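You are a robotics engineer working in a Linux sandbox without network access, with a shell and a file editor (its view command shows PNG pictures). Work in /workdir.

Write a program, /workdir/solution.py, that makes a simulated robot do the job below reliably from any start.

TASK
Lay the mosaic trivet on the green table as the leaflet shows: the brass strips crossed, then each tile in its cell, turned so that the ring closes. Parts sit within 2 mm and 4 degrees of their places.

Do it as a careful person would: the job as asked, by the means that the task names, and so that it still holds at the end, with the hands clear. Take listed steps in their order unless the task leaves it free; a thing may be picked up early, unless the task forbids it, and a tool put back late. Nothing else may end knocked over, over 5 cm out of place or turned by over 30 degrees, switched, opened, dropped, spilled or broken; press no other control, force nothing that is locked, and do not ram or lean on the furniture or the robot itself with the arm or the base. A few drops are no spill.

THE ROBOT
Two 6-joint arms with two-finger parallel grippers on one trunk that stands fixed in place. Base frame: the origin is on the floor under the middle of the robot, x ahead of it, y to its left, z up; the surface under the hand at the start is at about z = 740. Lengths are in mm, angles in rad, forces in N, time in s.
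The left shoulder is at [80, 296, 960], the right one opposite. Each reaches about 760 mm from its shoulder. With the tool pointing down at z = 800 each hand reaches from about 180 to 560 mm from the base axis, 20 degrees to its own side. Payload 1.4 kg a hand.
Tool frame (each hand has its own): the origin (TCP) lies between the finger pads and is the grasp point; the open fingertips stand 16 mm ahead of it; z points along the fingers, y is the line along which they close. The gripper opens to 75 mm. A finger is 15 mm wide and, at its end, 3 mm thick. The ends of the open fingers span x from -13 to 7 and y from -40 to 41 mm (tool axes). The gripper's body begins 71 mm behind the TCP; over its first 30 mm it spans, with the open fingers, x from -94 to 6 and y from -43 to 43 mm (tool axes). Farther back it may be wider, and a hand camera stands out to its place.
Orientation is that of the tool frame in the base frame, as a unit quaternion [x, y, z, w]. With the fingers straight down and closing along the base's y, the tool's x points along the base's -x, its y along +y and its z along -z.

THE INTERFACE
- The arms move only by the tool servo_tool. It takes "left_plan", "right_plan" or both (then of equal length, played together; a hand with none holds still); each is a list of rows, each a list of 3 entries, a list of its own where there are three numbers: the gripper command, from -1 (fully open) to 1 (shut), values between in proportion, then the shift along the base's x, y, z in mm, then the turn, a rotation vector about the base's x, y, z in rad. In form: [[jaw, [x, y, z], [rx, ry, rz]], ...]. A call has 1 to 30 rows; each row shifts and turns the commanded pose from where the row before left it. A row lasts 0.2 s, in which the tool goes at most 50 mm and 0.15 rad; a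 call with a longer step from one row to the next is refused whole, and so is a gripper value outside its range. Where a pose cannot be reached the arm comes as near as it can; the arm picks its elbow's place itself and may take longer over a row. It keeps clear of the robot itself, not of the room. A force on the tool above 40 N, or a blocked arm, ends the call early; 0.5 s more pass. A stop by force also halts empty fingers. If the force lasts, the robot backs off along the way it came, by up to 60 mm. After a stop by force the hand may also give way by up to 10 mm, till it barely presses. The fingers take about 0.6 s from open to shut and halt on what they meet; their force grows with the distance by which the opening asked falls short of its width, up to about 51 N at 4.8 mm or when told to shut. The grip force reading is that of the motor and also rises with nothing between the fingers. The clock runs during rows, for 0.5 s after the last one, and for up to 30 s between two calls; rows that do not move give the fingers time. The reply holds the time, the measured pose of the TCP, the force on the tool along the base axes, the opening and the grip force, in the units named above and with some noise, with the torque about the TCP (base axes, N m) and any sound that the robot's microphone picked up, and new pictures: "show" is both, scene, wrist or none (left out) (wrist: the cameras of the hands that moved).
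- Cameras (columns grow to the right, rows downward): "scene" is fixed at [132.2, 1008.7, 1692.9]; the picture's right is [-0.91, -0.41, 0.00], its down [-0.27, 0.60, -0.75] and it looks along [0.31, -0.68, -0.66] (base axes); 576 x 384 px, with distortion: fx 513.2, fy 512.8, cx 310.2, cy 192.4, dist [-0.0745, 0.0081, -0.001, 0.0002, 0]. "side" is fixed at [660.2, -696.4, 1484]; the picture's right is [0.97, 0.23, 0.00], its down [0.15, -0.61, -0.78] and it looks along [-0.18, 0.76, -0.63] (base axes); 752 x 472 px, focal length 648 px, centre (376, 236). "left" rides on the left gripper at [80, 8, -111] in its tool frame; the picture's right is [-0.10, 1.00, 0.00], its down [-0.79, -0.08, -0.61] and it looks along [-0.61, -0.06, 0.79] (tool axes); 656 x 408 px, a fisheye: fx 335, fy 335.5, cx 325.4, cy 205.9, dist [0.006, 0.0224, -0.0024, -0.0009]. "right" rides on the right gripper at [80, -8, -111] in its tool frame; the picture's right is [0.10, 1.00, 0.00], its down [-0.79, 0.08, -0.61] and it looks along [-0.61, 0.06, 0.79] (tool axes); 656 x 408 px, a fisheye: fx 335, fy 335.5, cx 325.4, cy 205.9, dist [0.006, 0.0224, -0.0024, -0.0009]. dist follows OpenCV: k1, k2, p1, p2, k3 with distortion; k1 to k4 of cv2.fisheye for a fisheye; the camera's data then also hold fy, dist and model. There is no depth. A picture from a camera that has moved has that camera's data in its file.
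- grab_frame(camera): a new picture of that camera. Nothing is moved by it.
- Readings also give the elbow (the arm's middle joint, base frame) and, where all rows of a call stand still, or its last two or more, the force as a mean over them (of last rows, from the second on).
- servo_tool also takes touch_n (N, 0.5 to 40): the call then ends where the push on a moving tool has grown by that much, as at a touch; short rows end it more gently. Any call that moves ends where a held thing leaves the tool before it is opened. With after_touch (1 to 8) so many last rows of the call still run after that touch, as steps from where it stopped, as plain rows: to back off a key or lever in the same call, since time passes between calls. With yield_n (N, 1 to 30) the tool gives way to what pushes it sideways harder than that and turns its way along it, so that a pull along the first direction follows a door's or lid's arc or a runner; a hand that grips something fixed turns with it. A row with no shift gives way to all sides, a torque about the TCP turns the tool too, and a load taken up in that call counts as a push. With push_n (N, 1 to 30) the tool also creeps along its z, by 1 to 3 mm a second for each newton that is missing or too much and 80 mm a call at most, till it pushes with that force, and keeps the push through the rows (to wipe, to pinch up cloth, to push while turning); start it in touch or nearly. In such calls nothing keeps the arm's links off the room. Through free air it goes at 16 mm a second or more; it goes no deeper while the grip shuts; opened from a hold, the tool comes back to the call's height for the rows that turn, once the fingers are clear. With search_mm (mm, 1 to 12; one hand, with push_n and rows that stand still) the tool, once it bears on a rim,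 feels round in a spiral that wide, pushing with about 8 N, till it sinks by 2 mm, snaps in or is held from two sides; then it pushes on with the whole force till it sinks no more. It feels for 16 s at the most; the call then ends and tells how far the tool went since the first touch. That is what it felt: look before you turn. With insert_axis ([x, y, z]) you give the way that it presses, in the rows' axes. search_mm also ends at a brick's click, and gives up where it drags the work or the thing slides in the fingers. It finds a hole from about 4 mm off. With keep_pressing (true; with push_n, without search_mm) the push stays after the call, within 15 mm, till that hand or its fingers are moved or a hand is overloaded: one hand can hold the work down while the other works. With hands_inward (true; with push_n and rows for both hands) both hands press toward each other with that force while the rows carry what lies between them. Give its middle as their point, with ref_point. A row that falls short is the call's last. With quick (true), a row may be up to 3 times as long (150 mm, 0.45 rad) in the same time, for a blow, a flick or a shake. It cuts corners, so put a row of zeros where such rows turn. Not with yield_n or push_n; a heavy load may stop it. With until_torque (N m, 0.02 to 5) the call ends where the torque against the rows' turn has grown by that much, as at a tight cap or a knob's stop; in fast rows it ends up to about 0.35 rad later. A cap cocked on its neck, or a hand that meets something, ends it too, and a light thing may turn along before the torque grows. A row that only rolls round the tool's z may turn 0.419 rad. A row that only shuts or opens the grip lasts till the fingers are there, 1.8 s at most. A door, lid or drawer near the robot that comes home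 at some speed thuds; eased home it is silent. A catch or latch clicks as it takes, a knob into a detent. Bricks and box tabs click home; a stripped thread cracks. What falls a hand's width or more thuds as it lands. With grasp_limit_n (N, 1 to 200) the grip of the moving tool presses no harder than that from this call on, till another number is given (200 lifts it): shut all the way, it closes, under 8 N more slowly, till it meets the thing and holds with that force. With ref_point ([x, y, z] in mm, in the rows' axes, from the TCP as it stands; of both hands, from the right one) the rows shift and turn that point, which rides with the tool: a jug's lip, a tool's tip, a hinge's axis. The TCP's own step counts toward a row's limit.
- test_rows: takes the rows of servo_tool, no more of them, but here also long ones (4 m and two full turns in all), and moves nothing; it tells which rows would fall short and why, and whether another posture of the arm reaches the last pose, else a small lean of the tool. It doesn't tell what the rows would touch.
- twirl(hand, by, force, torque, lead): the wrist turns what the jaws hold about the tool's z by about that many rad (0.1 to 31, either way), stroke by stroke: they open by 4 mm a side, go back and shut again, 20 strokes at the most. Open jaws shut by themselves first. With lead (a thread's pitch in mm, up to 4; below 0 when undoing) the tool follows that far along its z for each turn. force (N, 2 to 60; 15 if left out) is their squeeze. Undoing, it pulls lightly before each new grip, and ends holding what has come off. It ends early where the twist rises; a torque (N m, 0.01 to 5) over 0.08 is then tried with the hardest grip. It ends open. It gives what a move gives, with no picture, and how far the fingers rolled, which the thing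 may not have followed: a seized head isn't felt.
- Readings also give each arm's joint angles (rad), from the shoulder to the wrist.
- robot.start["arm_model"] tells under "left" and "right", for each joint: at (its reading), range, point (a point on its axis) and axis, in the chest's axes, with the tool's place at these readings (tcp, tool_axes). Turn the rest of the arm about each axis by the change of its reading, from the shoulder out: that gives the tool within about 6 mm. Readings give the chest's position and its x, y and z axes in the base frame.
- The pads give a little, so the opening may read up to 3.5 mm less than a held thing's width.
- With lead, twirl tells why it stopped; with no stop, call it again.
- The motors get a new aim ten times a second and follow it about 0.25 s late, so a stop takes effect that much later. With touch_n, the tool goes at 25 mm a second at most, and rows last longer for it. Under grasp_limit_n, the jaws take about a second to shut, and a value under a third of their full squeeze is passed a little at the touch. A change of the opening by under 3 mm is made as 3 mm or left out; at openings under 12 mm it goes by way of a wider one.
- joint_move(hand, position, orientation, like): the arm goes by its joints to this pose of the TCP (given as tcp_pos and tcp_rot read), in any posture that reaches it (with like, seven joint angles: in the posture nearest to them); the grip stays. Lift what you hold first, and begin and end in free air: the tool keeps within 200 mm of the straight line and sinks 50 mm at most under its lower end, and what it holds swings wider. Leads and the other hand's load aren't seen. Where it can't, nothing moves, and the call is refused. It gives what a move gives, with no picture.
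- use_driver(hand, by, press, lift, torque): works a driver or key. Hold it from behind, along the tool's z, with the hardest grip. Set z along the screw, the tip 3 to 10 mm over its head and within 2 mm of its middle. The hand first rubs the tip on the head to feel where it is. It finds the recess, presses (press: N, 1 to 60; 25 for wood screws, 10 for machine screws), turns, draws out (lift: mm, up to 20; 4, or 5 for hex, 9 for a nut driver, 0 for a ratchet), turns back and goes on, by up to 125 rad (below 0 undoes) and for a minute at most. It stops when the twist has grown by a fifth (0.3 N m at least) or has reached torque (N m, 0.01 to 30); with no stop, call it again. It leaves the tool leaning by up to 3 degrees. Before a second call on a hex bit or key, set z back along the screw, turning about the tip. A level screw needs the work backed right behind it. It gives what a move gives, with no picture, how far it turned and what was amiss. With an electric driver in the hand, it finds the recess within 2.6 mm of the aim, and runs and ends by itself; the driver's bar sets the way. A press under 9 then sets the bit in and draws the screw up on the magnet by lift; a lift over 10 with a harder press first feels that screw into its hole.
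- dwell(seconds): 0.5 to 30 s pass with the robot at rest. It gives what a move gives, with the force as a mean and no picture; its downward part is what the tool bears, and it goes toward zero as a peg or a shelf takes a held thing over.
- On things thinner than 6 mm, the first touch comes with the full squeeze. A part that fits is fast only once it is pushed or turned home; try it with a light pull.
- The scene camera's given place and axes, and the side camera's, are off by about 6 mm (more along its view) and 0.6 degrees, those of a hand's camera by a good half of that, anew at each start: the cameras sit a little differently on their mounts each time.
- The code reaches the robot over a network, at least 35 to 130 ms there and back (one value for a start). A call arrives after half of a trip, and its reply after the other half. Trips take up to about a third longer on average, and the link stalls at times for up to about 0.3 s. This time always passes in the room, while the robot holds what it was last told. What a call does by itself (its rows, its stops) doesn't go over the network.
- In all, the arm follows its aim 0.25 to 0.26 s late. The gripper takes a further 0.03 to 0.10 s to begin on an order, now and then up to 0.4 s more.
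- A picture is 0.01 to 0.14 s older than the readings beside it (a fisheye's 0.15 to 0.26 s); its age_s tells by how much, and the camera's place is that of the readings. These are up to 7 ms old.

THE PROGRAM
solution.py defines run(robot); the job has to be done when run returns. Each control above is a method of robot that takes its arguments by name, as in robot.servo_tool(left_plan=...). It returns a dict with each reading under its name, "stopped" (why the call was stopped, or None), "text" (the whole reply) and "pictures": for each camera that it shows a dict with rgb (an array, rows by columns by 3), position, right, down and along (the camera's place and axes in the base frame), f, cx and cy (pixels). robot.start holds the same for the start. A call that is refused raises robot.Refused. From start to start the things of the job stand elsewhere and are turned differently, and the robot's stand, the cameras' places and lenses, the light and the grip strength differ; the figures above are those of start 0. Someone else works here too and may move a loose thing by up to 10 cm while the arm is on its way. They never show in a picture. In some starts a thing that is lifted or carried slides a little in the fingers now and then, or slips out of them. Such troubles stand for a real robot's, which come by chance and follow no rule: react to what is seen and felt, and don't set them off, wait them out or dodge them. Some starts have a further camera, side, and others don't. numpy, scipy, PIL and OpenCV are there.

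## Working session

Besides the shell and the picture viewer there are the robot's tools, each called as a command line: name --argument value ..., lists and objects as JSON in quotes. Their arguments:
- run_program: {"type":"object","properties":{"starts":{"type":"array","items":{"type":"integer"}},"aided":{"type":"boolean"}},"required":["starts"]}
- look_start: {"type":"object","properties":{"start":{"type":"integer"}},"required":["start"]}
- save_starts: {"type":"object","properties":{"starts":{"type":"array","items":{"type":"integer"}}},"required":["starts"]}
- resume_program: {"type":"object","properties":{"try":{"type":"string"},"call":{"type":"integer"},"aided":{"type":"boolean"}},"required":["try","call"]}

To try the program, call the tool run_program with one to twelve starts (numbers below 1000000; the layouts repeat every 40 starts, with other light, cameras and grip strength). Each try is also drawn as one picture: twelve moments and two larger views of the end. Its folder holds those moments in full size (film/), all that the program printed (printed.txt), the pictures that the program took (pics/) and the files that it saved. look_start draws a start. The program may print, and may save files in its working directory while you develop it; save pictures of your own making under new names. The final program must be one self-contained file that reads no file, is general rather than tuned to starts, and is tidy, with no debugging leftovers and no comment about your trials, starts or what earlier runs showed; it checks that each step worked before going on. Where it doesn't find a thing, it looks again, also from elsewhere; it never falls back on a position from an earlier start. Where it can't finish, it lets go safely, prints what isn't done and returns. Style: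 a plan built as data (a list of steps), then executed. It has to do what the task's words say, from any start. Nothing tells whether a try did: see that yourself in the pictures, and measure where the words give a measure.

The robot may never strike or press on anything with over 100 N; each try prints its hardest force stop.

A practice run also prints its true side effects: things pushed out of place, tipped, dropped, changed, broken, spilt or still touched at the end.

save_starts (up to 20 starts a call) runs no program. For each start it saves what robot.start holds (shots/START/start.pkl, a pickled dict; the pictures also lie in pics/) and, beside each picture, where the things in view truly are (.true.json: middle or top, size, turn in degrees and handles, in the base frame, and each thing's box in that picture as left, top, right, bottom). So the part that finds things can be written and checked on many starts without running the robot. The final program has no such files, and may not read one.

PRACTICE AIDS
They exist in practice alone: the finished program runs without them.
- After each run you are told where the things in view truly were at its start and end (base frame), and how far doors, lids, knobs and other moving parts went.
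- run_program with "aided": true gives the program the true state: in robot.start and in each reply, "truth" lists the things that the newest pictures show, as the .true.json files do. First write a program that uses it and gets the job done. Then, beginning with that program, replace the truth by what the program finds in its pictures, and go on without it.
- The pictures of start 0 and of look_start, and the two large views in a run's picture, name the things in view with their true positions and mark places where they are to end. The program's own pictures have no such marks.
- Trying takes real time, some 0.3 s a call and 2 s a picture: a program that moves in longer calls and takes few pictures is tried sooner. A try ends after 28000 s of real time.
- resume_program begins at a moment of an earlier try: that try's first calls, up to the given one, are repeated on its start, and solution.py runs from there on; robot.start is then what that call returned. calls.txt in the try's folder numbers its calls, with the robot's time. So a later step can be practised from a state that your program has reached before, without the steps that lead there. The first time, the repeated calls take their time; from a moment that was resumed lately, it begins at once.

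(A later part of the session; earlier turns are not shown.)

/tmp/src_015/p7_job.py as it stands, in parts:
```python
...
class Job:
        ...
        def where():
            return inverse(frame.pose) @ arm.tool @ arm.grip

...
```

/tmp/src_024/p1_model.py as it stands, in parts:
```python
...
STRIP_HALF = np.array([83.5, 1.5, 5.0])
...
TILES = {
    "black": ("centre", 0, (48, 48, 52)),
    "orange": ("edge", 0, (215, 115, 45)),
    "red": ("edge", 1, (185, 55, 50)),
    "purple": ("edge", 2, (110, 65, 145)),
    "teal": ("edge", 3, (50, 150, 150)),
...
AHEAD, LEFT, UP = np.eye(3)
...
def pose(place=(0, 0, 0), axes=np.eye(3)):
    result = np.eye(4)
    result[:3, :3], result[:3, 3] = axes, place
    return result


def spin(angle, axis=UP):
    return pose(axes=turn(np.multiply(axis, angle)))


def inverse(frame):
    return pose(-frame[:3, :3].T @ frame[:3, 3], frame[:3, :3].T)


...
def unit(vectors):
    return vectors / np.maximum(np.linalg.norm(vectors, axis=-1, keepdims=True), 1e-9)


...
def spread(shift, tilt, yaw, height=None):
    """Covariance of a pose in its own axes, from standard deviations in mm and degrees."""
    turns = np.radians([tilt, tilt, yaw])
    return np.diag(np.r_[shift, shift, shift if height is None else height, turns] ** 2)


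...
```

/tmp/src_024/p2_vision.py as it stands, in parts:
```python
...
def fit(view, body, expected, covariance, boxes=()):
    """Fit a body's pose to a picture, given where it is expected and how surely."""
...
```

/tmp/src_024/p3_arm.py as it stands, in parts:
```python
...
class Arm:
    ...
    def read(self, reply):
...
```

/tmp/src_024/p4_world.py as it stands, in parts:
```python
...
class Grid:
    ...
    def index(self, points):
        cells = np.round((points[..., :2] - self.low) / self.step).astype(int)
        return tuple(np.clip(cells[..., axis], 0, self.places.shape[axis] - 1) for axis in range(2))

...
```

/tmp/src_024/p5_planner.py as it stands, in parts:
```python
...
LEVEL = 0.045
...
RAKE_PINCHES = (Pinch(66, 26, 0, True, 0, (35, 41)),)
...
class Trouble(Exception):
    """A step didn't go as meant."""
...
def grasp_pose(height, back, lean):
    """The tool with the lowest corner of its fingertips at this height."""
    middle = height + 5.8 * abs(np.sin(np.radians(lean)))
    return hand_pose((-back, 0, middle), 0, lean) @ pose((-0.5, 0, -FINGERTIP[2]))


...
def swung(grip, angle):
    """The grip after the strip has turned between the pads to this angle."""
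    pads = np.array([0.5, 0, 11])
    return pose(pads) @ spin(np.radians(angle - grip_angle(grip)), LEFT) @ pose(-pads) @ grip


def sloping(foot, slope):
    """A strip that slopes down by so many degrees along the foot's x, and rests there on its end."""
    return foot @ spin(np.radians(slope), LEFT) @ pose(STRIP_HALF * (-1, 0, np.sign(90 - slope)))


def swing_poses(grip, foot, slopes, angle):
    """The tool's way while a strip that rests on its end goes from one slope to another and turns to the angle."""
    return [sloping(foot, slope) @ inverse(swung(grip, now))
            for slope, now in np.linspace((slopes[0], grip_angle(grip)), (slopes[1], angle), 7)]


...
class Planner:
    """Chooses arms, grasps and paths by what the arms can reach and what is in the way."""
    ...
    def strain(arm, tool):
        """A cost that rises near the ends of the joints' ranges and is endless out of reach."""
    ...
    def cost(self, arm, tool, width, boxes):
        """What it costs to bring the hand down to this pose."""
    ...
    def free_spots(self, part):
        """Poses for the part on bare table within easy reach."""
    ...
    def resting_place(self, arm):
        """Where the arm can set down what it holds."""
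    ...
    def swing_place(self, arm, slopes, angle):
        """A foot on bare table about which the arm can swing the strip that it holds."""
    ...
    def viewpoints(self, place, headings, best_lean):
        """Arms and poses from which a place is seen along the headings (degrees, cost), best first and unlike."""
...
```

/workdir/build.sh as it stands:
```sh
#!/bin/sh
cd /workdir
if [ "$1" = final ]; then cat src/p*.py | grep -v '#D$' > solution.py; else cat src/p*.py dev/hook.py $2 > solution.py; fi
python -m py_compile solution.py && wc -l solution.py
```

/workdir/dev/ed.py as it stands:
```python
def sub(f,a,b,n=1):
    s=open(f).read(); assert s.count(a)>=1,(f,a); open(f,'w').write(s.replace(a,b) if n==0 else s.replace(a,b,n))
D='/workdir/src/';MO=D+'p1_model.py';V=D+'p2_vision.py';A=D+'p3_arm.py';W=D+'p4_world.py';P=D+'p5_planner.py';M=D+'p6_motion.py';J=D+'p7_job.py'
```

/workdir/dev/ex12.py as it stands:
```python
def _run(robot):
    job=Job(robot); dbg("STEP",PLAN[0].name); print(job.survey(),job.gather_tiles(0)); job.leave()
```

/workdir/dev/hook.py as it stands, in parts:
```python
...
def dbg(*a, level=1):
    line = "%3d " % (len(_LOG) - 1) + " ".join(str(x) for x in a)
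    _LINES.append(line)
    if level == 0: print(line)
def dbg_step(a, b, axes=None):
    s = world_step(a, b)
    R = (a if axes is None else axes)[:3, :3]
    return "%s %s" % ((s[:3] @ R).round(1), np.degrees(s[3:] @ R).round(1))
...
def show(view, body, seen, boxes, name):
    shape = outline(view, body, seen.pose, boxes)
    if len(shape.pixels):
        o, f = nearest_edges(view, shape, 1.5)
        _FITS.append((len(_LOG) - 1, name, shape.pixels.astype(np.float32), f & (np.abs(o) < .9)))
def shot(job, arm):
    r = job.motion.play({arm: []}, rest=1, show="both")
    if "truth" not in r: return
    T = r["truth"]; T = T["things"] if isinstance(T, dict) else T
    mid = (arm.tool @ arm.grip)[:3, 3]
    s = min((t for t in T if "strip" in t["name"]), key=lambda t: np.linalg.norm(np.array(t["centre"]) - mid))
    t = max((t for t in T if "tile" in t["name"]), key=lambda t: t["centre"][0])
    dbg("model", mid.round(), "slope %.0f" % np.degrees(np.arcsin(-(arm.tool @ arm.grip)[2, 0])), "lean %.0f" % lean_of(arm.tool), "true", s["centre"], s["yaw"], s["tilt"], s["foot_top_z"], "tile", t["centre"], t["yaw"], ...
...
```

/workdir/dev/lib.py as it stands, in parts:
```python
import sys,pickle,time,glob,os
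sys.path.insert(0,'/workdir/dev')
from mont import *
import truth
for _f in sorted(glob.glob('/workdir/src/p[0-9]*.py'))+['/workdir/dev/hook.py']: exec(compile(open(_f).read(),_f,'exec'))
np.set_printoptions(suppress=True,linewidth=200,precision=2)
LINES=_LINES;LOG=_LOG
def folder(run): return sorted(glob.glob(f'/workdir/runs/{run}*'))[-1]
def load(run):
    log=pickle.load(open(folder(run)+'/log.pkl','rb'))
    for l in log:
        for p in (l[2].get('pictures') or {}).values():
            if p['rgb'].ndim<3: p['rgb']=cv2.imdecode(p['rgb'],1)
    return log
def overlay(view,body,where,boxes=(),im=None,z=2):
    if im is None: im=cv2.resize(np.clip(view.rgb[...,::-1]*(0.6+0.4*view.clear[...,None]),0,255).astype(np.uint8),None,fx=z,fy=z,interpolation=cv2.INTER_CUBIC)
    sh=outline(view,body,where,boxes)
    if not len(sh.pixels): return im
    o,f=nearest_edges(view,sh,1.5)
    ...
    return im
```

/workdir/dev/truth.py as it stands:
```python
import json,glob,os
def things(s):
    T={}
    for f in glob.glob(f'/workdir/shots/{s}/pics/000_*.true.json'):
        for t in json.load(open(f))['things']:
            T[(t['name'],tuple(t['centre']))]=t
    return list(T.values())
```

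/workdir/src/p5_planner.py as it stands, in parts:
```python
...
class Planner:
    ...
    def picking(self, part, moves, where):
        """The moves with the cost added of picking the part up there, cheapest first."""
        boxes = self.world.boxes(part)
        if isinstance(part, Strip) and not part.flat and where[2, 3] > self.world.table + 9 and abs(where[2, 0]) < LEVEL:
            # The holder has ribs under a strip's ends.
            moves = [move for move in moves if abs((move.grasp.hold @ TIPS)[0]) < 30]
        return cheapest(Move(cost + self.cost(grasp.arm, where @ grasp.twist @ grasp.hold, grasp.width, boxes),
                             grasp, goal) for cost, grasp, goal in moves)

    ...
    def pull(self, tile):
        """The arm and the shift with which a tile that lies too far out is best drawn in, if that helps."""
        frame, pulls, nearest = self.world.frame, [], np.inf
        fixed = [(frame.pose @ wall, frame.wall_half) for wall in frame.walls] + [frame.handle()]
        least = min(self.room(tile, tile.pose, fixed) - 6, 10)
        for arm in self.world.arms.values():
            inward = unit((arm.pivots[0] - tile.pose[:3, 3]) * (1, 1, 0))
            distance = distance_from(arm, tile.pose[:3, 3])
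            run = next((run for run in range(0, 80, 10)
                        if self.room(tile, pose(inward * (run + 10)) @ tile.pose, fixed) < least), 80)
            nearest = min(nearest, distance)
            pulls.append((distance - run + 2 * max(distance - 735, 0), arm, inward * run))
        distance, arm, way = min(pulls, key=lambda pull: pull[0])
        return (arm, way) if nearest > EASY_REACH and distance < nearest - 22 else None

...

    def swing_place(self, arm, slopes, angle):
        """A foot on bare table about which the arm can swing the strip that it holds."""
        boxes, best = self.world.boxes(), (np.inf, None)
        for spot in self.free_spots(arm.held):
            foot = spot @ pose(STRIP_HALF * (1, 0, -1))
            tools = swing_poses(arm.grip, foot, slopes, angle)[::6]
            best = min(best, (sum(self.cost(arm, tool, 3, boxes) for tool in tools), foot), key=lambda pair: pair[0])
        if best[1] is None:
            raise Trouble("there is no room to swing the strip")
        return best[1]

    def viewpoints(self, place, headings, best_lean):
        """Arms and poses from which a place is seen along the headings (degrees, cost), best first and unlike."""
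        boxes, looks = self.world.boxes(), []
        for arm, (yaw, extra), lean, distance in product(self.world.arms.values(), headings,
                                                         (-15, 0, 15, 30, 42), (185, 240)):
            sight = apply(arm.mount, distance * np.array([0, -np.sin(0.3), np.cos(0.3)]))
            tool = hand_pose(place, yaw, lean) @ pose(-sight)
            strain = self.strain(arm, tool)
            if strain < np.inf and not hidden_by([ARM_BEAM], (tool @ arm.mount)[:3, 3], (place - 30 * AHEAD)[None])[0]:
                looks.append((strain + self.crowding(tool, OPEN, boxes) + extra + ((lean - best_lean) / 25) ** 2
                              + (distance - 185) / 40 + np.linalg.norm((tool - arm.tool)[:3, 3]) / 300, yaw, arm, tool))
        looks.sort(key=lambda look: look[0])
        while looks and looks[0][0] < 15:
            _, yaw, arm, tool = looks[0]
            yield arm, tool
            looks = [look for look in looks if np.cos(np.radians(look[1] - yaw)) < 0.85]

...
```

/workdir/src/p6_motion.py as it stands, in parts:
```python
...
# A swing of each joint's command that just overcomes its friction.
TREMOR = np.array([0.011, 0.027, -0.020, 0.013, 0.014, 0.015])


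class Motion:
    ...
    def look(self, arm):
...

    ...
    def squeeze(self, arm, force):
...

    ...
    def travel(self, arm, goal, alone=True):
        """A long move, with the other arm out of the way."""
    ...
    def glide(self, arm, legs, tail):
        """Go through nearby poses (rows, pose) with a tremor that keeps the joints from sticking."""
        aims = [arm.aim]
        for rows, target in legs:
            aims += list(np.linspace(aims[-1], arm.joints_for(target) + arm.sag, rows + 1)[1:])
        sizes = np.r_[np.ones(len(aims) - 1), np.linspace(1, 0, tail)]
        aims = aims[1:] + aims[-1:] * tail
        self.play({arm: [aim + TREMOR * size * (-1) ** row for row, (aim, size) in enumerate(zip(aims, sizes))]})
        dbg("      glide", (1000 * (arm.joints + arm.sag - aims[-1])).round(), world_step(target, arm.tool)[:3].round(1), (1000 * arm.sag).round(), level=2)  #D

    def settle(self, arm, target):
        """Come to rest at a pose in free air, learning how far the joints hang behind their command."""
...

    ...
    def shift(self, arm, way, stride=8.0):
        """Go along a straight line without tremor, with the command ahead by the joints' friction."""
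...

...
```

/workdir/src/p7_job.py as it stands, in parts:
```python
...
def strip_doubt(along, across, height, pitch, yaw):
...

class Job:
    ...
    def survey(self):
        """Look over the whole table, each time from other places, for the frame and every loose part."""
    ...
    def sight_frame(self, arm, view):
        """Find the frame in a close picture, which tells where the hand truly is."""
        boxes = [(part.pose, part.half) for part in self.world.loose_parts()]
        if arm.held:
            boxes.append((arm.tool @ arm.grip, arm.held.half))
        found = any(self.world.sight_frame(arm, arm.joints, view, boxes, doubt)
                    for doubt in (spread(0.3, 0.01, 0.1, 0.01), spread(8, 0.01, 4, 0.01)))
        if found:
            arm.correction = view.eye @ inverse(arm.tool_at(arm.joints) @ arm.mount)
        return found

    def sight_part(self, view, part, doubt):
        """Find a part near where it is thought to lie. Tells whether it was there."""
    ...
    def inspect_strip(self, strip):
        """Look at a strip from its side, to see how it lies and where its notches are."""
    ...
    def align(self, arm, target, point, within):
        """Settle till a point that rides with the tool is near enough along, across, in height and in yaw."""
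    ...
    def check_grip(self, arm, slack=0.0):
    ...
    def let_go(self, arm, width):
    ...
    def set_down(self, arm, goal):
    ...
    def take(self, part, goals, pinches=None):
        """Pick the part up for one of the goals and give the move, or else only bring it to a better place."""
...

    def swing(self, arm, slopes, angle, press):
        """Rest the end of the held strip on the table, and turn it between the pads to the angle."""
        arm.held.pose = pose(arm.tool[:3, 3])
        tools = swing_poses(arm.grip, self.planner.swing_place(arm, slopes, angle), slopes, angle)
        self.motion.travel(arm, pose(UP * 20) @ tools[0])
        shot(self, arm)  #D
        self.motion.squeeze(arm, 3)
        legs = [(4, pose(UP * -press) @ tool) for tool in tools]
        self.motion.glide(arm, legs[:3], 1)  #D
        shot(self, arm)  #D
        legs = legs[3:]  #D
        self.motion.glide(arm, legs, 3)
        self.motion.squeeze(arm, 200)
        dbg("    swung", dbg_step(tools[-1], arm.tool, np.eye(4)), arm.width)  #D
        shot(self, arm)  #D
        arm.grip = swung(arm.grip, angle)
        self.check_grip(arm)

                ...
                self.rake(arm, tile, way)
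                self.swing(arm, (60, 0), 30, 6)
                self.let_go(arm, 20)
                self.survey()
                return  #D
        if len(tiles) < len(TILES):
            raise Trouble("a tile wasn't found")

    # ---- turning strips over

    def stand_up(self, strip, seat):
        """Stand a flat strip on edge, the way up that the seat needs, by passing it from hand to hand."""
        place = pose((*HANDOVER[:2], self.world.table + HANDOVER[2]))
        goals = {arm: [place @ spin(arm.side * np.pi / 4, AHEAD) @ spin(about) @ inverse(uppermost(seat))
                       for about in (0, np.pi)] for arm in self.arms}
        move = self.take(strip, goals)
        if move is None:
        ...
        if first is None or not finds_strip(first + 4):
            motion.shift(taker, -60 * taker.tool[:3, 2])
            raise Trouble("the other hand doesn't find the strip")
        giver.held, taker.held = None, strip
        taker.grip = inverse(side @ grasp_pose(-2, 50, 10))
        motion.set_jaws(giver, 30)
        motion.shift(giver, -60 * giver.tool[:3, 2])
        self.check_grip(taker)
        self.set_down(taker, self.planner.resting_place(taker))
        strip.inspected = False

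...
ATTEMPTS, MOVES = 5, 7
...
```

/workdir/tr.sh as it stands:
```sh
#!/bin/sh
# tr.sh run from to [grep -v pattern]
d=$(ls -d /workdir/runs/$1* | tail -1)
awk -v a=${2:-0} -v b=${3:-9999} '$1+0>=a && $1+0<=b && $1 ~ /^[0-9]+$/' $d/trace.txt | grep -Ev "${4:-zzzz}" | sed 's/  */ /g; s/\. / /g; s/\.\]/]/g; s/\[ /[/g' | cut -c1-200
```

run_program --starts '[26]' --aided true

```text
start 26: the program ran to its end; ended at 138 s after 44 calls; force stops 0; side effects: mt strip2 is still touched; picture: runs/026_start26/film.png
truly, at the start (base frame, mm): brass strip middle [481.0, -185.0, 753.0], turned 0.0 degrees; brass strip middle [259.0, -72.0, 745.0], turned 74.0 degrees; brass strip middle [481.0, -257.0, 753.0], turned 0.0 degrees; brass strip middle [480.0, -293.0, 753.0], turned 0.0 degrees; blue mosaic tile middle [647.0, -163.0, 746.0], turned -96.0 degrees; orange mosaic tile middle [517.0, 240.0, 746.0], turned 0.0 degrees; green mosaic tile middle [410.0, 215.0, 746.0], turned 6.0 degrees; red mosaic tile middle [647.0, -297.0, 746.0], turned -28.0 degrees; black mosaic tile middle [544.0, 315.0, 746.0], turned 33.0 degrees; teal mosaic tile middle [752.0, 282.0, 746.0], turned -175.0 degrees; yellow mosaic tile middle [657.0, -56.0, 746.0], turned 154.0 degrees; purple mosaic tile middle [636.0, 172.0, 746.0], turned -160.0 degrees; brown mosaic tile middle [327.0, 145.0, 746.0], turned 110.0 degrees; amber carafe middle [420.0, -380.0, 774.0], turned -90.0 degrees; walnut ring middle [460.0, -504.0, 745.0], turned -86.0 degrees; grounds glass middle [515.0, -380.0, 774.0], turned -90.0 degrees
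truly, at the end (base frame, mm): brass strip middle [481.0, -185.0, 753.0], turned 0.0 degrees; brass strip middle [735.0, 286.0, 850.0], turned 179.0 degrees; brass strip middle [481.0, -257.0, 753.0], turned 0.0 degrees; brass strip middle [480.0, -293.0, 753.0], turned 0.0 degrees; blue mosaic tile middle [647.0, -163.0, 746.0], turned -96.0 degrees; orange mosaic tile middle [517.0, 240.0, 746.0], turned 0.0 degrees; green mosaic tile middle [410.0, 215.0, 746.0], turned 6.0 degrees; red mosaic tile middle [647.0, -297.0, 746.0], turned -28.0 degrees; black mosaic tile middle [544.0, 315.0, 746.0], turned 33.0 degrees; teal mosaic tile middle [752.0, 282.0, 746.0], turned -175.0 degrees; yellow mosaic tile middle [657.0, -56.0, 746.0], turned 154.0 degrees; purple mosaic tile middle [636.0, 172.0, 746.0], turned -160.0 degrees; brown mosaic tile middle [327.0, 145.0, 746.0], turned 110.0 degrees; amber carafe middle [420.0, -380.0, 774.0], turned -90.0 degrees; walnut ring middle [460.0, -504.0, 745.0], turned -86.0 degrees; grounds glass middle [515.0, -380.0, 774.0], turned -90.0 degrees
 33 model [351. -39. 846.] slope 81 lean 64 true [351.0, -40.0, 844.0] 65.0 99 [760.0, 927.0] tile [752.0, 282.0, 746.0] -175.0 w 1.6
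 36 model [371. -13. 820.] slope 87 lean 52 true [362.0, -30.0, 822.0] 60.0 104 [740.0, 905.0] tile [752.0, 282.0, 746.0] -175.0 w 2.5
 39 model [406.  55. 797.] slope 57 lean 22 true [363.0, -19.0, 808.0] 60.0 129 [740.0, 876.0] tile [752.0, 282.0, 746.0] -175.0 w 1.8
Traceback (most recent call last):
  File "solution.py", line 2067, in run
    _run(_Logged(robot))
    ~~~~^^^^^^^^^^^^^^^^
  File "solution.py", line 2085, in _run
    job=Job(robot); dbg("STEP",PLAN[0].name); print(job.survey(),job.gather_tiles(0)); job.leave()
                                                                 ~~~~~~~~~~~~~~~~^^^
  File "solution.py", line 1777, in gather_tiles
    self.rake(arm, tile, way)
    ~~~~~~~~~^^^^^^^^^^^^^^^^
  File "solution.py", line 1746, in rake
    raise Trouble(f"the {tile.name} isn't where it was")
<run_path>.Trouble: the teal tile isn't where it was

calls 45 pictures 30 cpu 31
```

```bash
cd /workdir; ./tr.sh 026_start26 29 200 'zzzz'; python dev/pics2.py 026s26:33,39,44 c=2
```

```text
 29 width 1.6
 33 model [351 -39 846] slope 81 lean 64 true [351.0, -40.0, 844.0] 65.0 99 [760.0, 927.0] tile [752.0, 282.0, 746.0] -175.0 w 1.6
 35 glide [5 3 -25 21 -31 14] [1.3 -5.4 9.2] [-1 1 1 -2 -0 -2]
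 36 model [371 -13 820] slope 87 lean 52 true [362.0, -30.0, 822.0] 60.0 104 [740.0, 905.0] tile [752.0, 282.0, 746.0] -175.0 w 2.5
 37 glide [3 5 -3 2 -3 5] [-0.8 -1.5 -1.2] [-1 1 1 -2 -0 -2]
 38 swung [-0.8 -1.3 -6.1] [0 0.4 0.1] 1.8
 39 model [406 55 797] slope 57 lean 22 true [363.0, -19.0, 808.0] 60.0 129 [740.0, 876.0] tile [752.0, 282.0, 746.0] -175.0 w 1.8
 43 glide [1 4 -1 14 4 1] [-2.5 -0.3 -4.6] [-0 0 0 -1 -0 -1]
 44 held sup 0.84 vis 0.78 [1 -0.9 -0.3] [0 10.8 0.5]
 44 part sup 0.00 vis 0.00 [0 0 0] [0 0 0]
```

View /workdir/view/a.png

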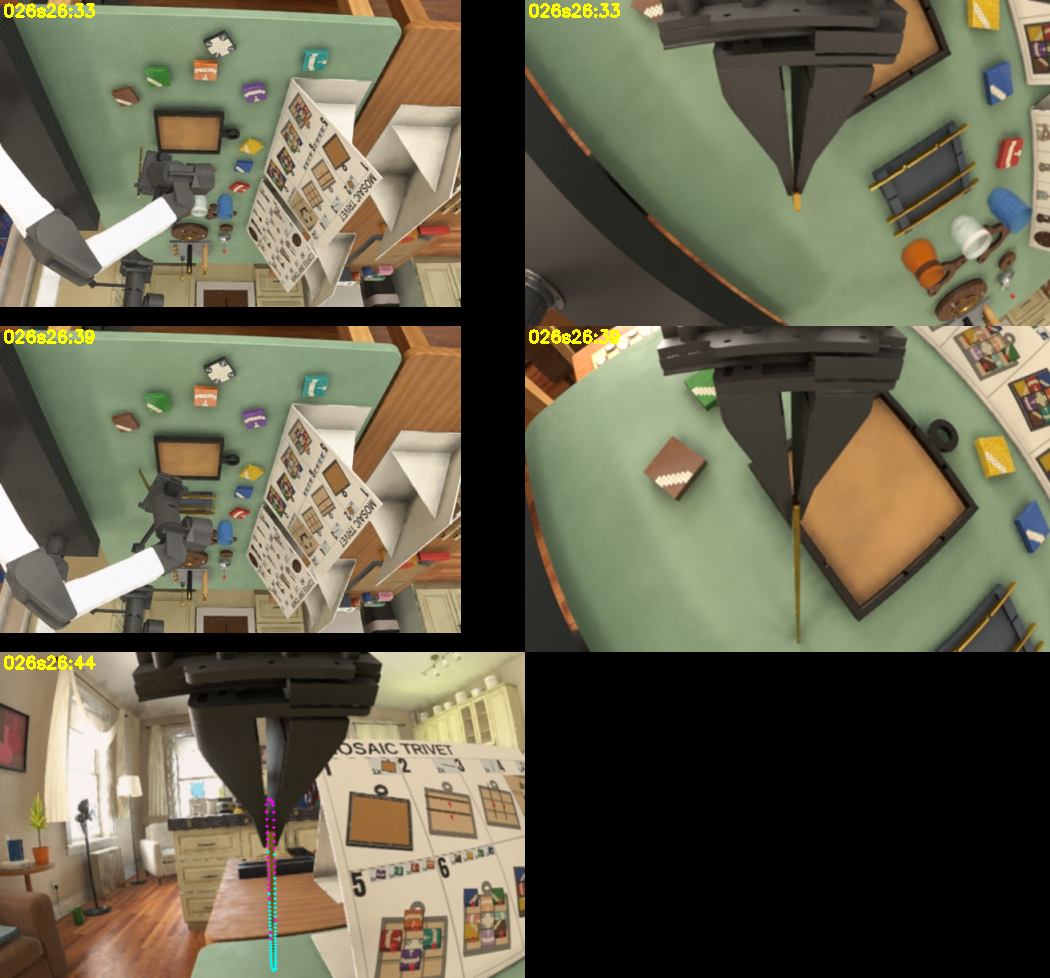

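```bash
cd /workdir; ./tr.sh 024_start15 16 100 'glide|strip\?|frame sup' | head -40; cat dev/top.py | head -40; cat dev/world.py
```

```text
 16 frame 6 [531.2 -89.9 751.9] -0.026009194590796945 [66.4 -7.9 2.5 -0.6]
 16 strips [[345.0, -39.0, 750.0], [531.0, -223.0, 744.0], [546.0, -324.0, 752.0], [546.0, -295.0, 744.0]]
 16 tiles {'black': [373.0, 94.0, 743.0], 'orange': [763.0, 198.0, 745.0], 'red': [561.0, -406.0, 745.0], 'purple': [683.0, 43.0, 746.0], 'teal': [673.0, 203.0, 746.0], 'green': [414.0, 173.0, 747.0],
 16 errors [array([-5., -7., -12., -24., -4., 2., -10., 1., -4]), array([-3., 1., 6., 43., -12., -73., 11., 2., 1])]
 16 pull orange tile left [-79 12 0]
 19 side 0.95 0.87
 19 side sup 0.95 vis 1.00 notch 2.11 [347.9 -47.1 746.9] [-2.2 1.4]
 19 move brass strip left cost 4.0 False lean 10 back 14 twist 0 from [348 -47] to [305 -120]
 23 part sup 0.77 vis 1.00 [3.7 -1 0 ] [-0 0.2 -2.1]
 26 touch -0.7 [-1 0.7 -0.7]
 27 part sup 0.64 vis 0.95 [1.2 -0.2 0.1] [-0 -0 -0]
 27 align [-2.4 -0 -3 -0.1]
 28 align [-1.5 0.2 -1.9 0.1]
 29 width 1.9
 35 pull orange tile left [-79 12 0]
 38 side 0.99 0.93
 38 side sup 0.99 vis 1.00 notch 1.01 [306.2 -121.9 749 ] [0.5 1.3]
 38 move brass strip left cost 4.0 False lean 10 back 14 twist 0 from [306 -122] to [305 -120]
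 41 part sup 0.84 vis 1.00 [-1 1.5 -0.4] [-0 0.1 0.1]
 44 touch -0.8 [-0.6 -1.2 -0.8]
 45 part sup 0.84 vis 0.98 [0.7 -1.2 -0 ] [-0 -0.7 0.1]
 45 align [0.4 0.6 -2.7 0.1]
 46 align [-0 0.1 0.1 -0 ]
 47 width 1.9
 53 pull orange tile left [-79 12 0]
 56 side 0.99 0.93
 56 side sup 0.99 vis 1.00 notch 1.19 [305.8 -125.1 749.1] [0 1.5]
 56 move brass strip left cost 4.0 False lean 10 back 14 twist 0 from [306 -125] to [305 -120]
 59 part sup 0.92 vis 1.00 [-1.7 1.6 -0.5] [-0 0.2 -0.3]
 62 touch -0.9 [0.1 -0.5 -0.9]
 63 part sup 0.73 vis 0.96 [0.8 -1.4 0 ] [-0 -0.6 -0.1]
 63 align [-0.4 1.5 -2.9 0.3]
 64 align [0.2 0.6 -0.6 0.1]
 65 width 1.9
 71 pull orange tile left [-79 12 0]
 74 side 0.99 0.91
 74 side sup 0.99 vis 1.00 notch 0.83 [305.6 -122.5 749 ] [1 1.4]
 74 move brass strip left cost 4.0 False lean 10 back 14 twist 0 from [306 -123] to [305 -120]
 77 part sup 0.91 vis 1.00 [-0.7 1.8 -0.2] [-0 -0.2 0.6]
 80 touch -0.9 [-0.2 1.4 -0.9]
from lib import *
K=0.72
def px(p): return (int((560-p[1])*K*8),int((880-p[0])*K*8))
def poly(im,pts,col,fill=False):
    a=np.array([px(p) for p in pts],np.int32)
    (cv2.fillPoly(im,[a],col,cv2.LINE_AA,3) if fill else cv2.polylines(im,[a],True,col,1,cv2.LINE_AA,3))
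def rect(where,half): return apply(where,np.array([(1,1,0),(1,-1,0),(-1,-1,0),(-1,1,0)])*half)
def top(W,title=''):
    c=W.clutter
    m=np.full((*c.bare.shape,3),235,np.uint8);m[c.to_covered<=0]=170;m[c.to_tall<=0]=(120,120,200)
    im=cv2.resize(m[::-1,::-1],None,fx=6*K,fy=6*K,interpolation=cv2.INTER_NEAREST)
    poly(im,rect(W.frame.pose,np.array([89,89,0])),(0,0,0))
    for n,t in W.tiles.items():
        if t.pose is not None: poly(im,rect(t.pose,t.half),tuple(int(v) for v in TILES[n][2][::-1]),True)
    for s in W.strips: poly(im,rect(s.pose,s.half),(0,130,160))
    for s in(1,-1): cv2.circle(im,px((80,296*s)),int(655*K*8),(200,200,200),1,cv2.LINE_AA,3)
    cv2.putText(im,title,(5,15),0,.5,(0,0,0))
    return im
if __name__=='__main__':
    ims=[top(pickle.load(open(f'/tmp/w{n}.pkl','rb')),n) for n in sys.argv[1:]]
    cv2.imwrite('/workdir/view/a.png',np.vstack([np.hstack(ims[i:i+2]) for i in range(0,len(ims),2)]))
from lib import *
# world.py run...: replay a run's first survey and keep the World
class Fake:
    Refused=Exception
    def __init__(s,log): s.log=log;s.start=log[0][2];s.i=0
    def servo_tool(s,show='none',**k):
        if show=='wrist':
            s.i+=1
            while not s.log[s.i][2].get('pictures'): s.i+=1
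        return s.log[s.i][2]
if __name__=='__main__':
  for n in sys.argv[1:]:
    del LINES[:];t0=time.time()
    job=Job(Fake(load(n)));job.survey();W=job.world
    pickle.dump(W,open(f'/tmp/w{n.split("start")[1]}.pkl','wb'))
    print(n,'%.0f s'%(time.time()-t0),[c for c,t in W.tiles.items() if t.pose is None],len(W.strips),LINES[-1])
```

```bash
cd /workdir/dev; python world.py 024_start15 026_start26 | cut -c1-200; python top.py 6 15 26 7
```

```text
024_start15 21 s [] 4  -1 errors [array([ -5.,  -7., -12., -24.,  -4.,   2., -10.,   1.,  -4.]), array([ -3.,   1.,   6.,  43., -12., -73.,  11.,   2.,   1.])]
026_start26 24 s [] 4  -1 errors [array([ -8.,   3., -23., -79., -11., -20., -24.,   2.,  -1.]), array([-2., 10.,  8., -0., 23., 75.,  0.,  1.,  7.])]
```

View /workdir/view/a.png

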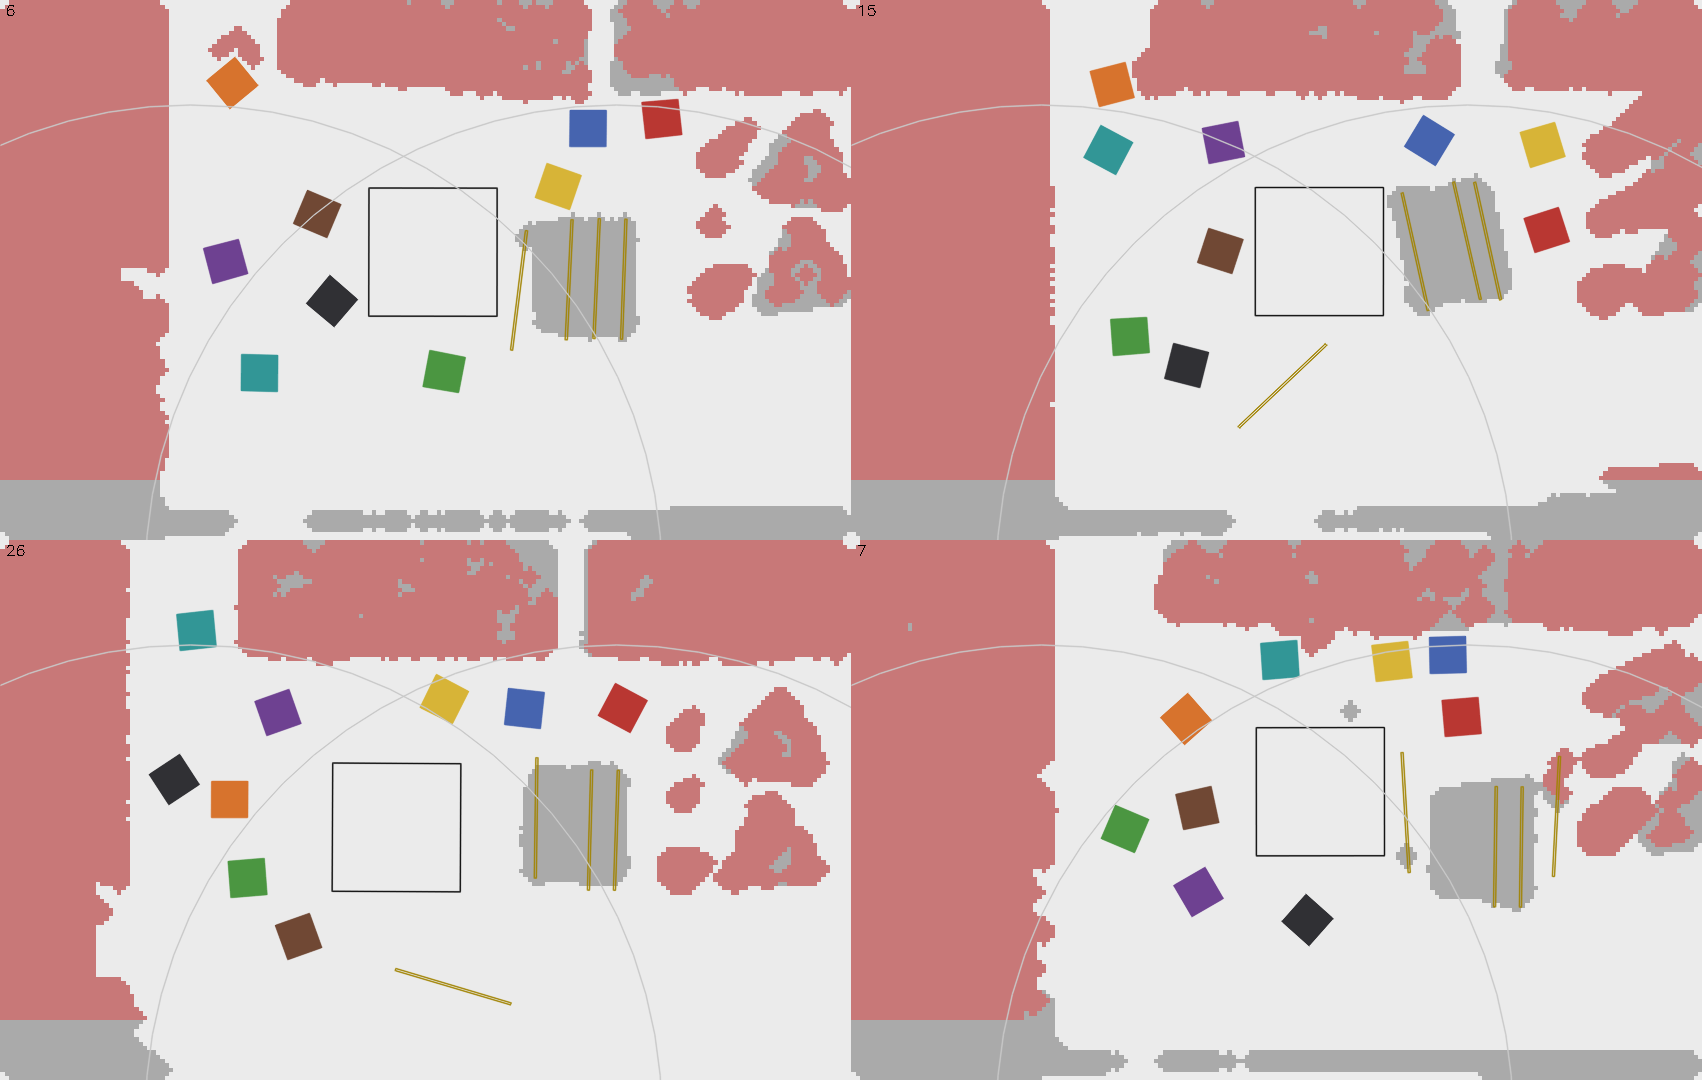

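```bash
cd /workdir/dev; cat > t35.py <<'E'
from lib import *
W=pickle.load(open('/tmp/w15.pkl','rb')); P=Planner(W); arm=W.arms['left']; arm.errors*=0
g=inverse(grasp_pose(-2,66,35))
for ang in (85,95,105):
    G=swung(g,ang); row=[]
    for sl in (70,60,55,50,45,40):
        r=[max([d for d in range(600,900,5) if P.strain(arm,sloping(pose((arm.pivots[0][0]+d+43,296,740)),sl)@inverse(G))<lim] or [0]) for lim in (2,5)]
        row.append((sl,r))
    print(ang,row)
E
python t35.py
```

```text
85 [(70, [0, 0]), (60, [0, 0]), (55, [625, 630]), (50, [660, 665]), (45, [695, 700]), (40, [730, 735])]
95 [(70, [0, 0]), (60, [635, 640]), (55, [670, 675]), (50, [705, 710]), (45, [735, 745]), (40, [765, 775])]
105 [(70, [605, 610]), (60, [680, 685]), (55, [710, 720]), (50, [745, 750]), (45, [775, 780]), (40, [800, 805])]
```

```bash
cd /workdir; PYTHONPATH=dev python - <<'E'
from ed import *
s=open(J).read()
a=s.index("    def swing(self, arm, slopes, angle, press):"); b=s.index("    # ---- turning strips over")
s=s[:a]+'''    def swing(self, arm, slopes, angle):
        """Rest the end of the held strip on the table, and turn it in a loose grip to the angle."""
        motion, tools = self.motion, self.planner.swing_way(arm, slopes, angle)
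        motion.travel(arm, pose(UP * 20) @ tools[0])
        motion.squeeze(arm, LOOSE)
        arm.grip = swung(arm.grip, angle)
        try:
            motion.glide(arm, [(4, pose(UP * -4) @ tool) for tool in tools], 3)
        finally:
            motion.squeeze(arm, FIRM)
        shot(self, arm)  #D
        self.check_grip(arm)

    def rake(self, arm, tile, way):
        """Put the end of the held strip down behind the tile and draw the tile along the way."""
        motion, strip, out = self.motion, arm.held, -unit(way)

        def tool(slope, short, lift):
            behind = tile.half[0] / np.abs(out @ tile.pose[:3, :2]).max() + 18 - short
            foot = pose(tile.pose[:3, 3] + out * behind + UP * (lift - tile.half[2]))
            return sloping(foot @ spin(np.arctan2(out[1], out[0])), slope) @ inverse(arm.grip)

        motion.travel(arm, tool(68, 110, 45))
        view = motion.look(arm)
        self.check_grip(arm)
        seen = fit(view, strip, arm.tool @ arm.grip, strip_doubt(3, 0.5, 6, 5, 0.5))
        show(view, arm.held, seen, (), "held")  #D
        dbg("    held sup %.2f vis %.2f" % (seen.support, seen.visible), dbg_step(arm.tool @ arm.grip, seen.pose))  #D
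        shot(self, arm)  #D
        if not self.sight_part(view, tile, spread(12, 2, 6, 4)):
            raise Trouble(f"the {tile.name} isn't where it was")
        slope = next((slope for slope in (60, 55, 50, 45) if self.planner.strain(arm, tool(slope, 0, 15)) < 2), 40)
        motion.travel(arm, tool(slope, 0, 45))
        motion.settle(arm, tool(slope, 0, 28))
        self.align(arm, tool(slope, 0, 28), arm.grip @ (STRIP_HALF[0], 0, 0, 1), (4, 4, 4, 3))
        shot(self, arm)  #D
        run = np.linalg.norm(way) + 10
        motion.glide(arm, [(8, tool(slope, 0, 0))], 2)  #D
        shot(self, arm)  #D
        motion.glide(arm, [(8, tool(slope, 0, 0)), (18, tool(slope, run, 0))], 3)
        shot(self, arm)  #D
        motion.glide(arm, [(6, tool(slope, run - 25, 45))], 0)

    def gather_tiles(self, _):
        """See that every tile is found, and rake in with a strip those that lie too far out for the fingers."""
        for _ in range(MOVES):
            tiles = [tile for tile in self.world.tiles.values() if tile.pose is not None]
            pull = next(filter(None, map(self.planner.pull, tiles)), None)
            if pull is None:
                break
            arm, tile, way = pull
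            dbg("  pull", tile.name, arm.hand, way.round())  #D
            strips = [strip for strip in self.world.strips if not strip.flat]
            if not strips:
                raise Trouble("no standing strip was found")
            strip = min(strips, key=lambda strip: np.linalg.norm(strip.pose[:2, 3] - (330, 120 * arm.side)))
            if not strip.inspected:
                self.inspect_strip(strip)
            if self.take(strip, {arm: self.planner.free_spots(strip)}, RAKE_PINCHES):
                arm.grip = arm.grip @ spin(np.pi * (arm.grip[2, 2] > 0), AHEAD)
                arm.grip = arm.grip @ spin(np.pi * (arm.grip[0, 0] > 0))
                self.swing(arm, (100, 125), 103)
                self.motion.shift(arm, UP * 45)
                self.rake(arm, tile, way)
                self.put_away(arm)
                self.survey()
        if len(tiles) < len(TILES):
            raise Trouble("a tile wasn't found")

    def put_away(self, arm):
        """Set down what the arm holds on bare table."""
        if isinstance(arm.held, Strip) and arm.grip[2, 0] > 0.9:
            self.swing(arm, (60, 0), 30)
            self.let_go(arm, 20)
        else:
            self.set_down(arm, self.planner.resting_place(arm))

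'''+s[b:]
s=s.replace('''            if arm.held:
                self.set_down(arm, self.planner.resting_place(arm))
''','''            if arm.held:
                self.put_away(arm)
''').replace('''        self.set_down(taker, self.planner.resting_place(taker))
''','''        self.put_away(taker)
''')
open(J,'w').write(s)
sub(M,'''0.014, 0.015])
''','''0.014, 0.015])
LOOSE, FIRM = 3, 200
''')
sub(M,'''        aims = aims[1:] + aims[-1:] * tail
''','''        aims = aims[1:] + aims[-1:] * tail
''')
s=open(P).read()
a=s.index("    def swing_place(self"); b=s.index("    def viewpoints(")
s=s[:a]+'''    def swing_way(self, arm, slopes, angle):
        """The tool's way for swinging the strip that the arm holds about a foot on bare table."""
        arm.held.pose = pose(arm.tool[:3, 3])
        boxes = self.world.boxes()
        ways = [swing_poses(arm.grip, spot @ pose(STRIP_HALF * (1, 0, -1)), slopes, angle)
                for spot in self.free_spots(arm.held)]
        costs = [self.cost(arm, tools[0], 3, boxes) + self.cost(arm, tools[-1], 3, boxes) for tools in ways]
        if min(costs) == np.inf:
            raise Trouble("there is no room to swing the strip")
        return ways[np.argmin(costs)]

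'''+s[b:]
s=s.replace("return (arm, way) if nearest","return (arm, tile, way) if nearest").replace('"""The arm and the shift with which a tile that lies too far out is best drawn in, if that helps."""','"""How a tile that lies too far out is best drawn in, as (arm, tile, shift), if that helps."""')
s=s.replace('''        if isinstance(part, Strip) and not part.flat and where[2, 3] > self.world.table + 9 and abs(where[2, 0]) < LEVEL:
            # The holder has ribs under a strip's ends.
''','''        clutter = self.world.clutter
        if (isinstance(part, Strip) and not part.flat and abs(where[2, 0]) < LEVEL
                and where[2, 3] > self.world.table + 7 and clutter.to_covered[clutter.grid.index(where[:3, 3])] < 12):
            # The holder has ribs under a strip's ends.
''')
open(P,'w').write(s)
E
./build.sh dev dev/ex12.py
```

```text
2092 solution.py
```

run_program --starts '[26,15]' --aided true

```text
start 26: the program ran to its end; ended at 253 s after 80 calls; force stops 0; side effects: none; picture: runs/027_start26/film.png
truly, at the start (base frame, mm): brass strip middle [481.0, -185.0, 753.0], turned 0.0 degrees; brass strip middle [259.0, -72.0, 745.0], turned 74.0 degrees; brass strip middle [481.0, -257.0, 753.0], turned 0.0 degrees; brass strip middle [480.0, -293.0, 753.0], turned 0.0 degrees; blue mosaic tile middle [647.0, -163.0, 746.0], turned -96.0 degrees; orange mosaic tile middle [517.0, 240.0, 746.0], turned 0.0 degrees; green mosaic tile middle [410.0, 215.0, 746.0], turned 6.0 degrees; red mosaic tile middle [647.0, -297.0, 746.0], turned -28.0 degrees; black mosaic tile middle [544.0, 315.0, 746.0], turned 33.0 degrees; teal mosaic tile middle [752.0, 282.0, 746.0], turned -175.0 degrees; yellow mosaic tile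 middle [657.0, -56.0, 746.0], turned 154.0 degrees; purple mosaic tile middle [636.0, 172.0, 746.0], turned -160.0 degrees; brown mosaic tile middle [327.0, 145.0, 746.0], turned 110.0 degrees; amber carafe middle [420.0, -380.0, 774.0], turned -90.0 degrees; walnut ring middle [460.0, -504.0, 745.0], turned -86.0 degrees; grounds glass middle [515.0, -380.0, 774.0], turned -90.0 degrees
truly, at the end (base frame, mm): brass strip middle [481.0, -185.0, 753.0], turned 0.0 degrees; brass strip middle [309.0, -171.0, 745.0], turned 90.0 degrees; brass strip middle [481.0, -257.0, 753.0], turned 0.0 degrees; brass strip middle [480.0, -293.0, 753.0], turned 0.0 degrees; blue mosaic tile middle [647.0, -163.0, 746.0], turned -96.0 degrees; orange mosaic tile middle [517.0, 240.0, 746.0], turned 0.0 degrees; green mosaic tile middle [410.0, 215.0, 746.0], turned 6.0 degrees; red mosaic tile middle [647.0, -297.0, 746.0], turned -28.0 degrees; black mosaic tile middle [544.0, 315.0, 746.0], turned 33.0 degrees; teal mosaic tile middle [808.0, 281.0, 746.0], turned 179.0 degrees; yellow mosaic tile middle [657.0, -56.0, 746.0], turned 154.0 degrees; purple mosaic tile middle [636.0, 172.0, 746.0], turned -160.0 degrees; brown mosaic tile middle [327.0, 145.0, 746.0], turned 110.0 degrees; amber carafe middle [420.0, -380.0, 774.0], turned -90.0 degrees; walnut ring middle [460.0, -504.0, 745.0], turned -86.0 degrees; grounds glass middle [515.0, -380.0, 774.0], turned -90.0 degrees
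 37 model [333. -11. 808.] slope 55 lean 22 true [332.0, -12.0, 811.0] 60.0 124 [740.0, 883.0] tile [752.0, 282.0, 746.0] -175.0 w 1.8
 42 model [667. 288. 869.] slope 67 lean 36 true [638.0, 284.0, 859.0] 177.0 66 [781.0, 938.0] tile [752.0, 282.0, 746.0] -175.0 w 1.8
 46 model [767. 287. 838.] slope 45 lean 58 true [757.0, 285.0, 835.0] 179.0 45 [772.0, 897.0] tile [808.0, 281.0, 746.0] 179.0 w 1.8
 48 model [770. 287. 816.] slope 45 lean 58 true [761.0, 285.0, 814.0] 179.0 43 [753.0, 875.0] tile [808.0, 281.0, 746.0] 179.0 w 1.8
 50 model [677. 288. 809.] slope 45 lean 58 true [668.0, 285.0, 809.0] 179.0 44 [747.0, 870.0] tile [808.0, 281.0, 746.0] 179.0 w 1.8
 58 model [ 309. -183.  749.] slope -1 lean 31 true [309.0, -171.0, 745.0] 90.0 0 [740.0, 750.0] tile [808.0, 281.0, 746.0] 179.0 w 1.6
None None
calls 81 pictures 52 cpu 59

start 15: the program ran to its end; ended at 279 s after 97 calls; force stops 0; side effects: none; picture: runs/027_start15/film.png
truly, at the start (base frame, mm): brass strip middle [523.0, -222.0, 753.0], turned 12.0 degrees; brass strip middle [349.0, -49.0, 745.0], turned 135.0 degrees; brass strip middle [538.0, -292.0, 753.0], turned 12.0 degrees; brass strip middle [546.0, -327.0, 753.0], turned 12.0 degrees; blue mosaic tile middle [684.0, -241.0, 746.0], turned 148.0 degrees; orange mosaic tile middle [761.0, 191.0, 746.0], turned -76.0 degrees; green mosaic tile middle [413.0, 172.0, 746.0], turned 3.0 degrees; red mosaic tile middle [559.0, -403.0, 746.0], turned -72.0 degrees; black mosaic tile middle [371.0, 94.0, 746.0], turned 76.0 degrees; teal mosaic tile middle [671.0, 200.0, 746.0], turned 62.0 degrees; yellow mosaic tile middle [678.0, -403.0, 746.0], turned -164.0 degrees; purple mosaic tile middle [680.0,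 43.0, 746.0], turned 11.0 degrees; brown mosaic tile middle [531.0, 46.0, 746.0], turned 162.0 degrees; amber carafe middle [470.0, -480.0, 774.0], turned -90.0 degrees; walnut ring middle [510.0, -604.0, 745.0], turned -86.0 degrees; grounds glass middle [565.0, -480.0, 774.0], turned -90.0 degrees
truly, at the end (base frame, mm): brass strip middle [523.0, -222.0, 753.0], turned 12.0 degrees; brass strip middle [340.0, -120.0, 745.0], turned 120.0 degrees; brass strip middle [538.0, -292.0, 753.0], turned 12.0 degrees; brass strip middle [546.0, -327.0, 753.0], turned 12.0 degrees; blue mosaic tile middle [684.0, -241.0, 746.0], turned 148.0 degrees; orange mosaic tile middle [715.0, 168.0, 746.0], turned -45.0 degrees; green mosaic tile middle [413.0, 172.0, 746.0], turned 3.0 degrees; red mosaic tile middle [559.0, -403.0, 746.0], turned -72.0 degrees; black mosaic tile middle [371.0, 94.0, 746.0], turned 76.0 degrees; teal mosaic tile middle [668.0, 200.0, 746.0], turned 63.0 degrees; yellow mosaic tile middle [678.0, -403.0, 746.0], turned -164.0 degrees; purple mosaic tile middle [680.0, 43.0, 746.0], turned 11.0 degrees; brown mosaic tile middle [531.0, 46.0, 746.0], turned 162.0 degrees; amber carafe middle [470.0, -480.0, 774.0], turned -90.0 degrees; strip holder middle [535.0, -274.0, 747.0], turned -78.0 degrees; grounds glass middle [565.0, -480.0, 774.0], turned -90.0 degrees
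 54 model [332.  47. 806.] slope 54 lean 23 true [329.0, 41.0, 809.0] 60.0 128 [740.0, 878.0] tile [761.0, 191.0, 746.0] -76.0 w 1.9
 59 model [670. 207. 862.] slope 67 lean 36 true [662.0, 203.0, 854.0] 170.0 70 [774.0, 934.0] tile [761.0, 191.0, 746.0] -76.0 w 1.9
 64 model [763. 196. 835.] slope 50 lean 53 true [759.0, 195.0, 826.0] 171.0 51 [758.0, 894.0] tile [761.0, 191.0, 746.0] -76.0 w 1.9
 66 model [769. 198. 813.] slope 49 lean 54 true [766.0, 196.0, 806.0] 172.0 49 [740.0, 872.0] tile [761.0, 191.0, 746.0] -76.0 w 1.9
 68 model [679. 211. 810.] slope 49 lean 54 true [676.0, 209.0, 805.0] 172.0 48 [740.0, 871.0] tile [715.0, 168.0, 746.0] -45.0 w 1.9
 75 model [ 343. -125.  747.] slope -1 lean 31 true [339.0, -118.0, 745.0] 119.0 0 [740.0, 750.0] tile [715.0, 168.0, 746.0] -45.0 w 1.7
None None
calls 98 pictures 55 cpu 56
```

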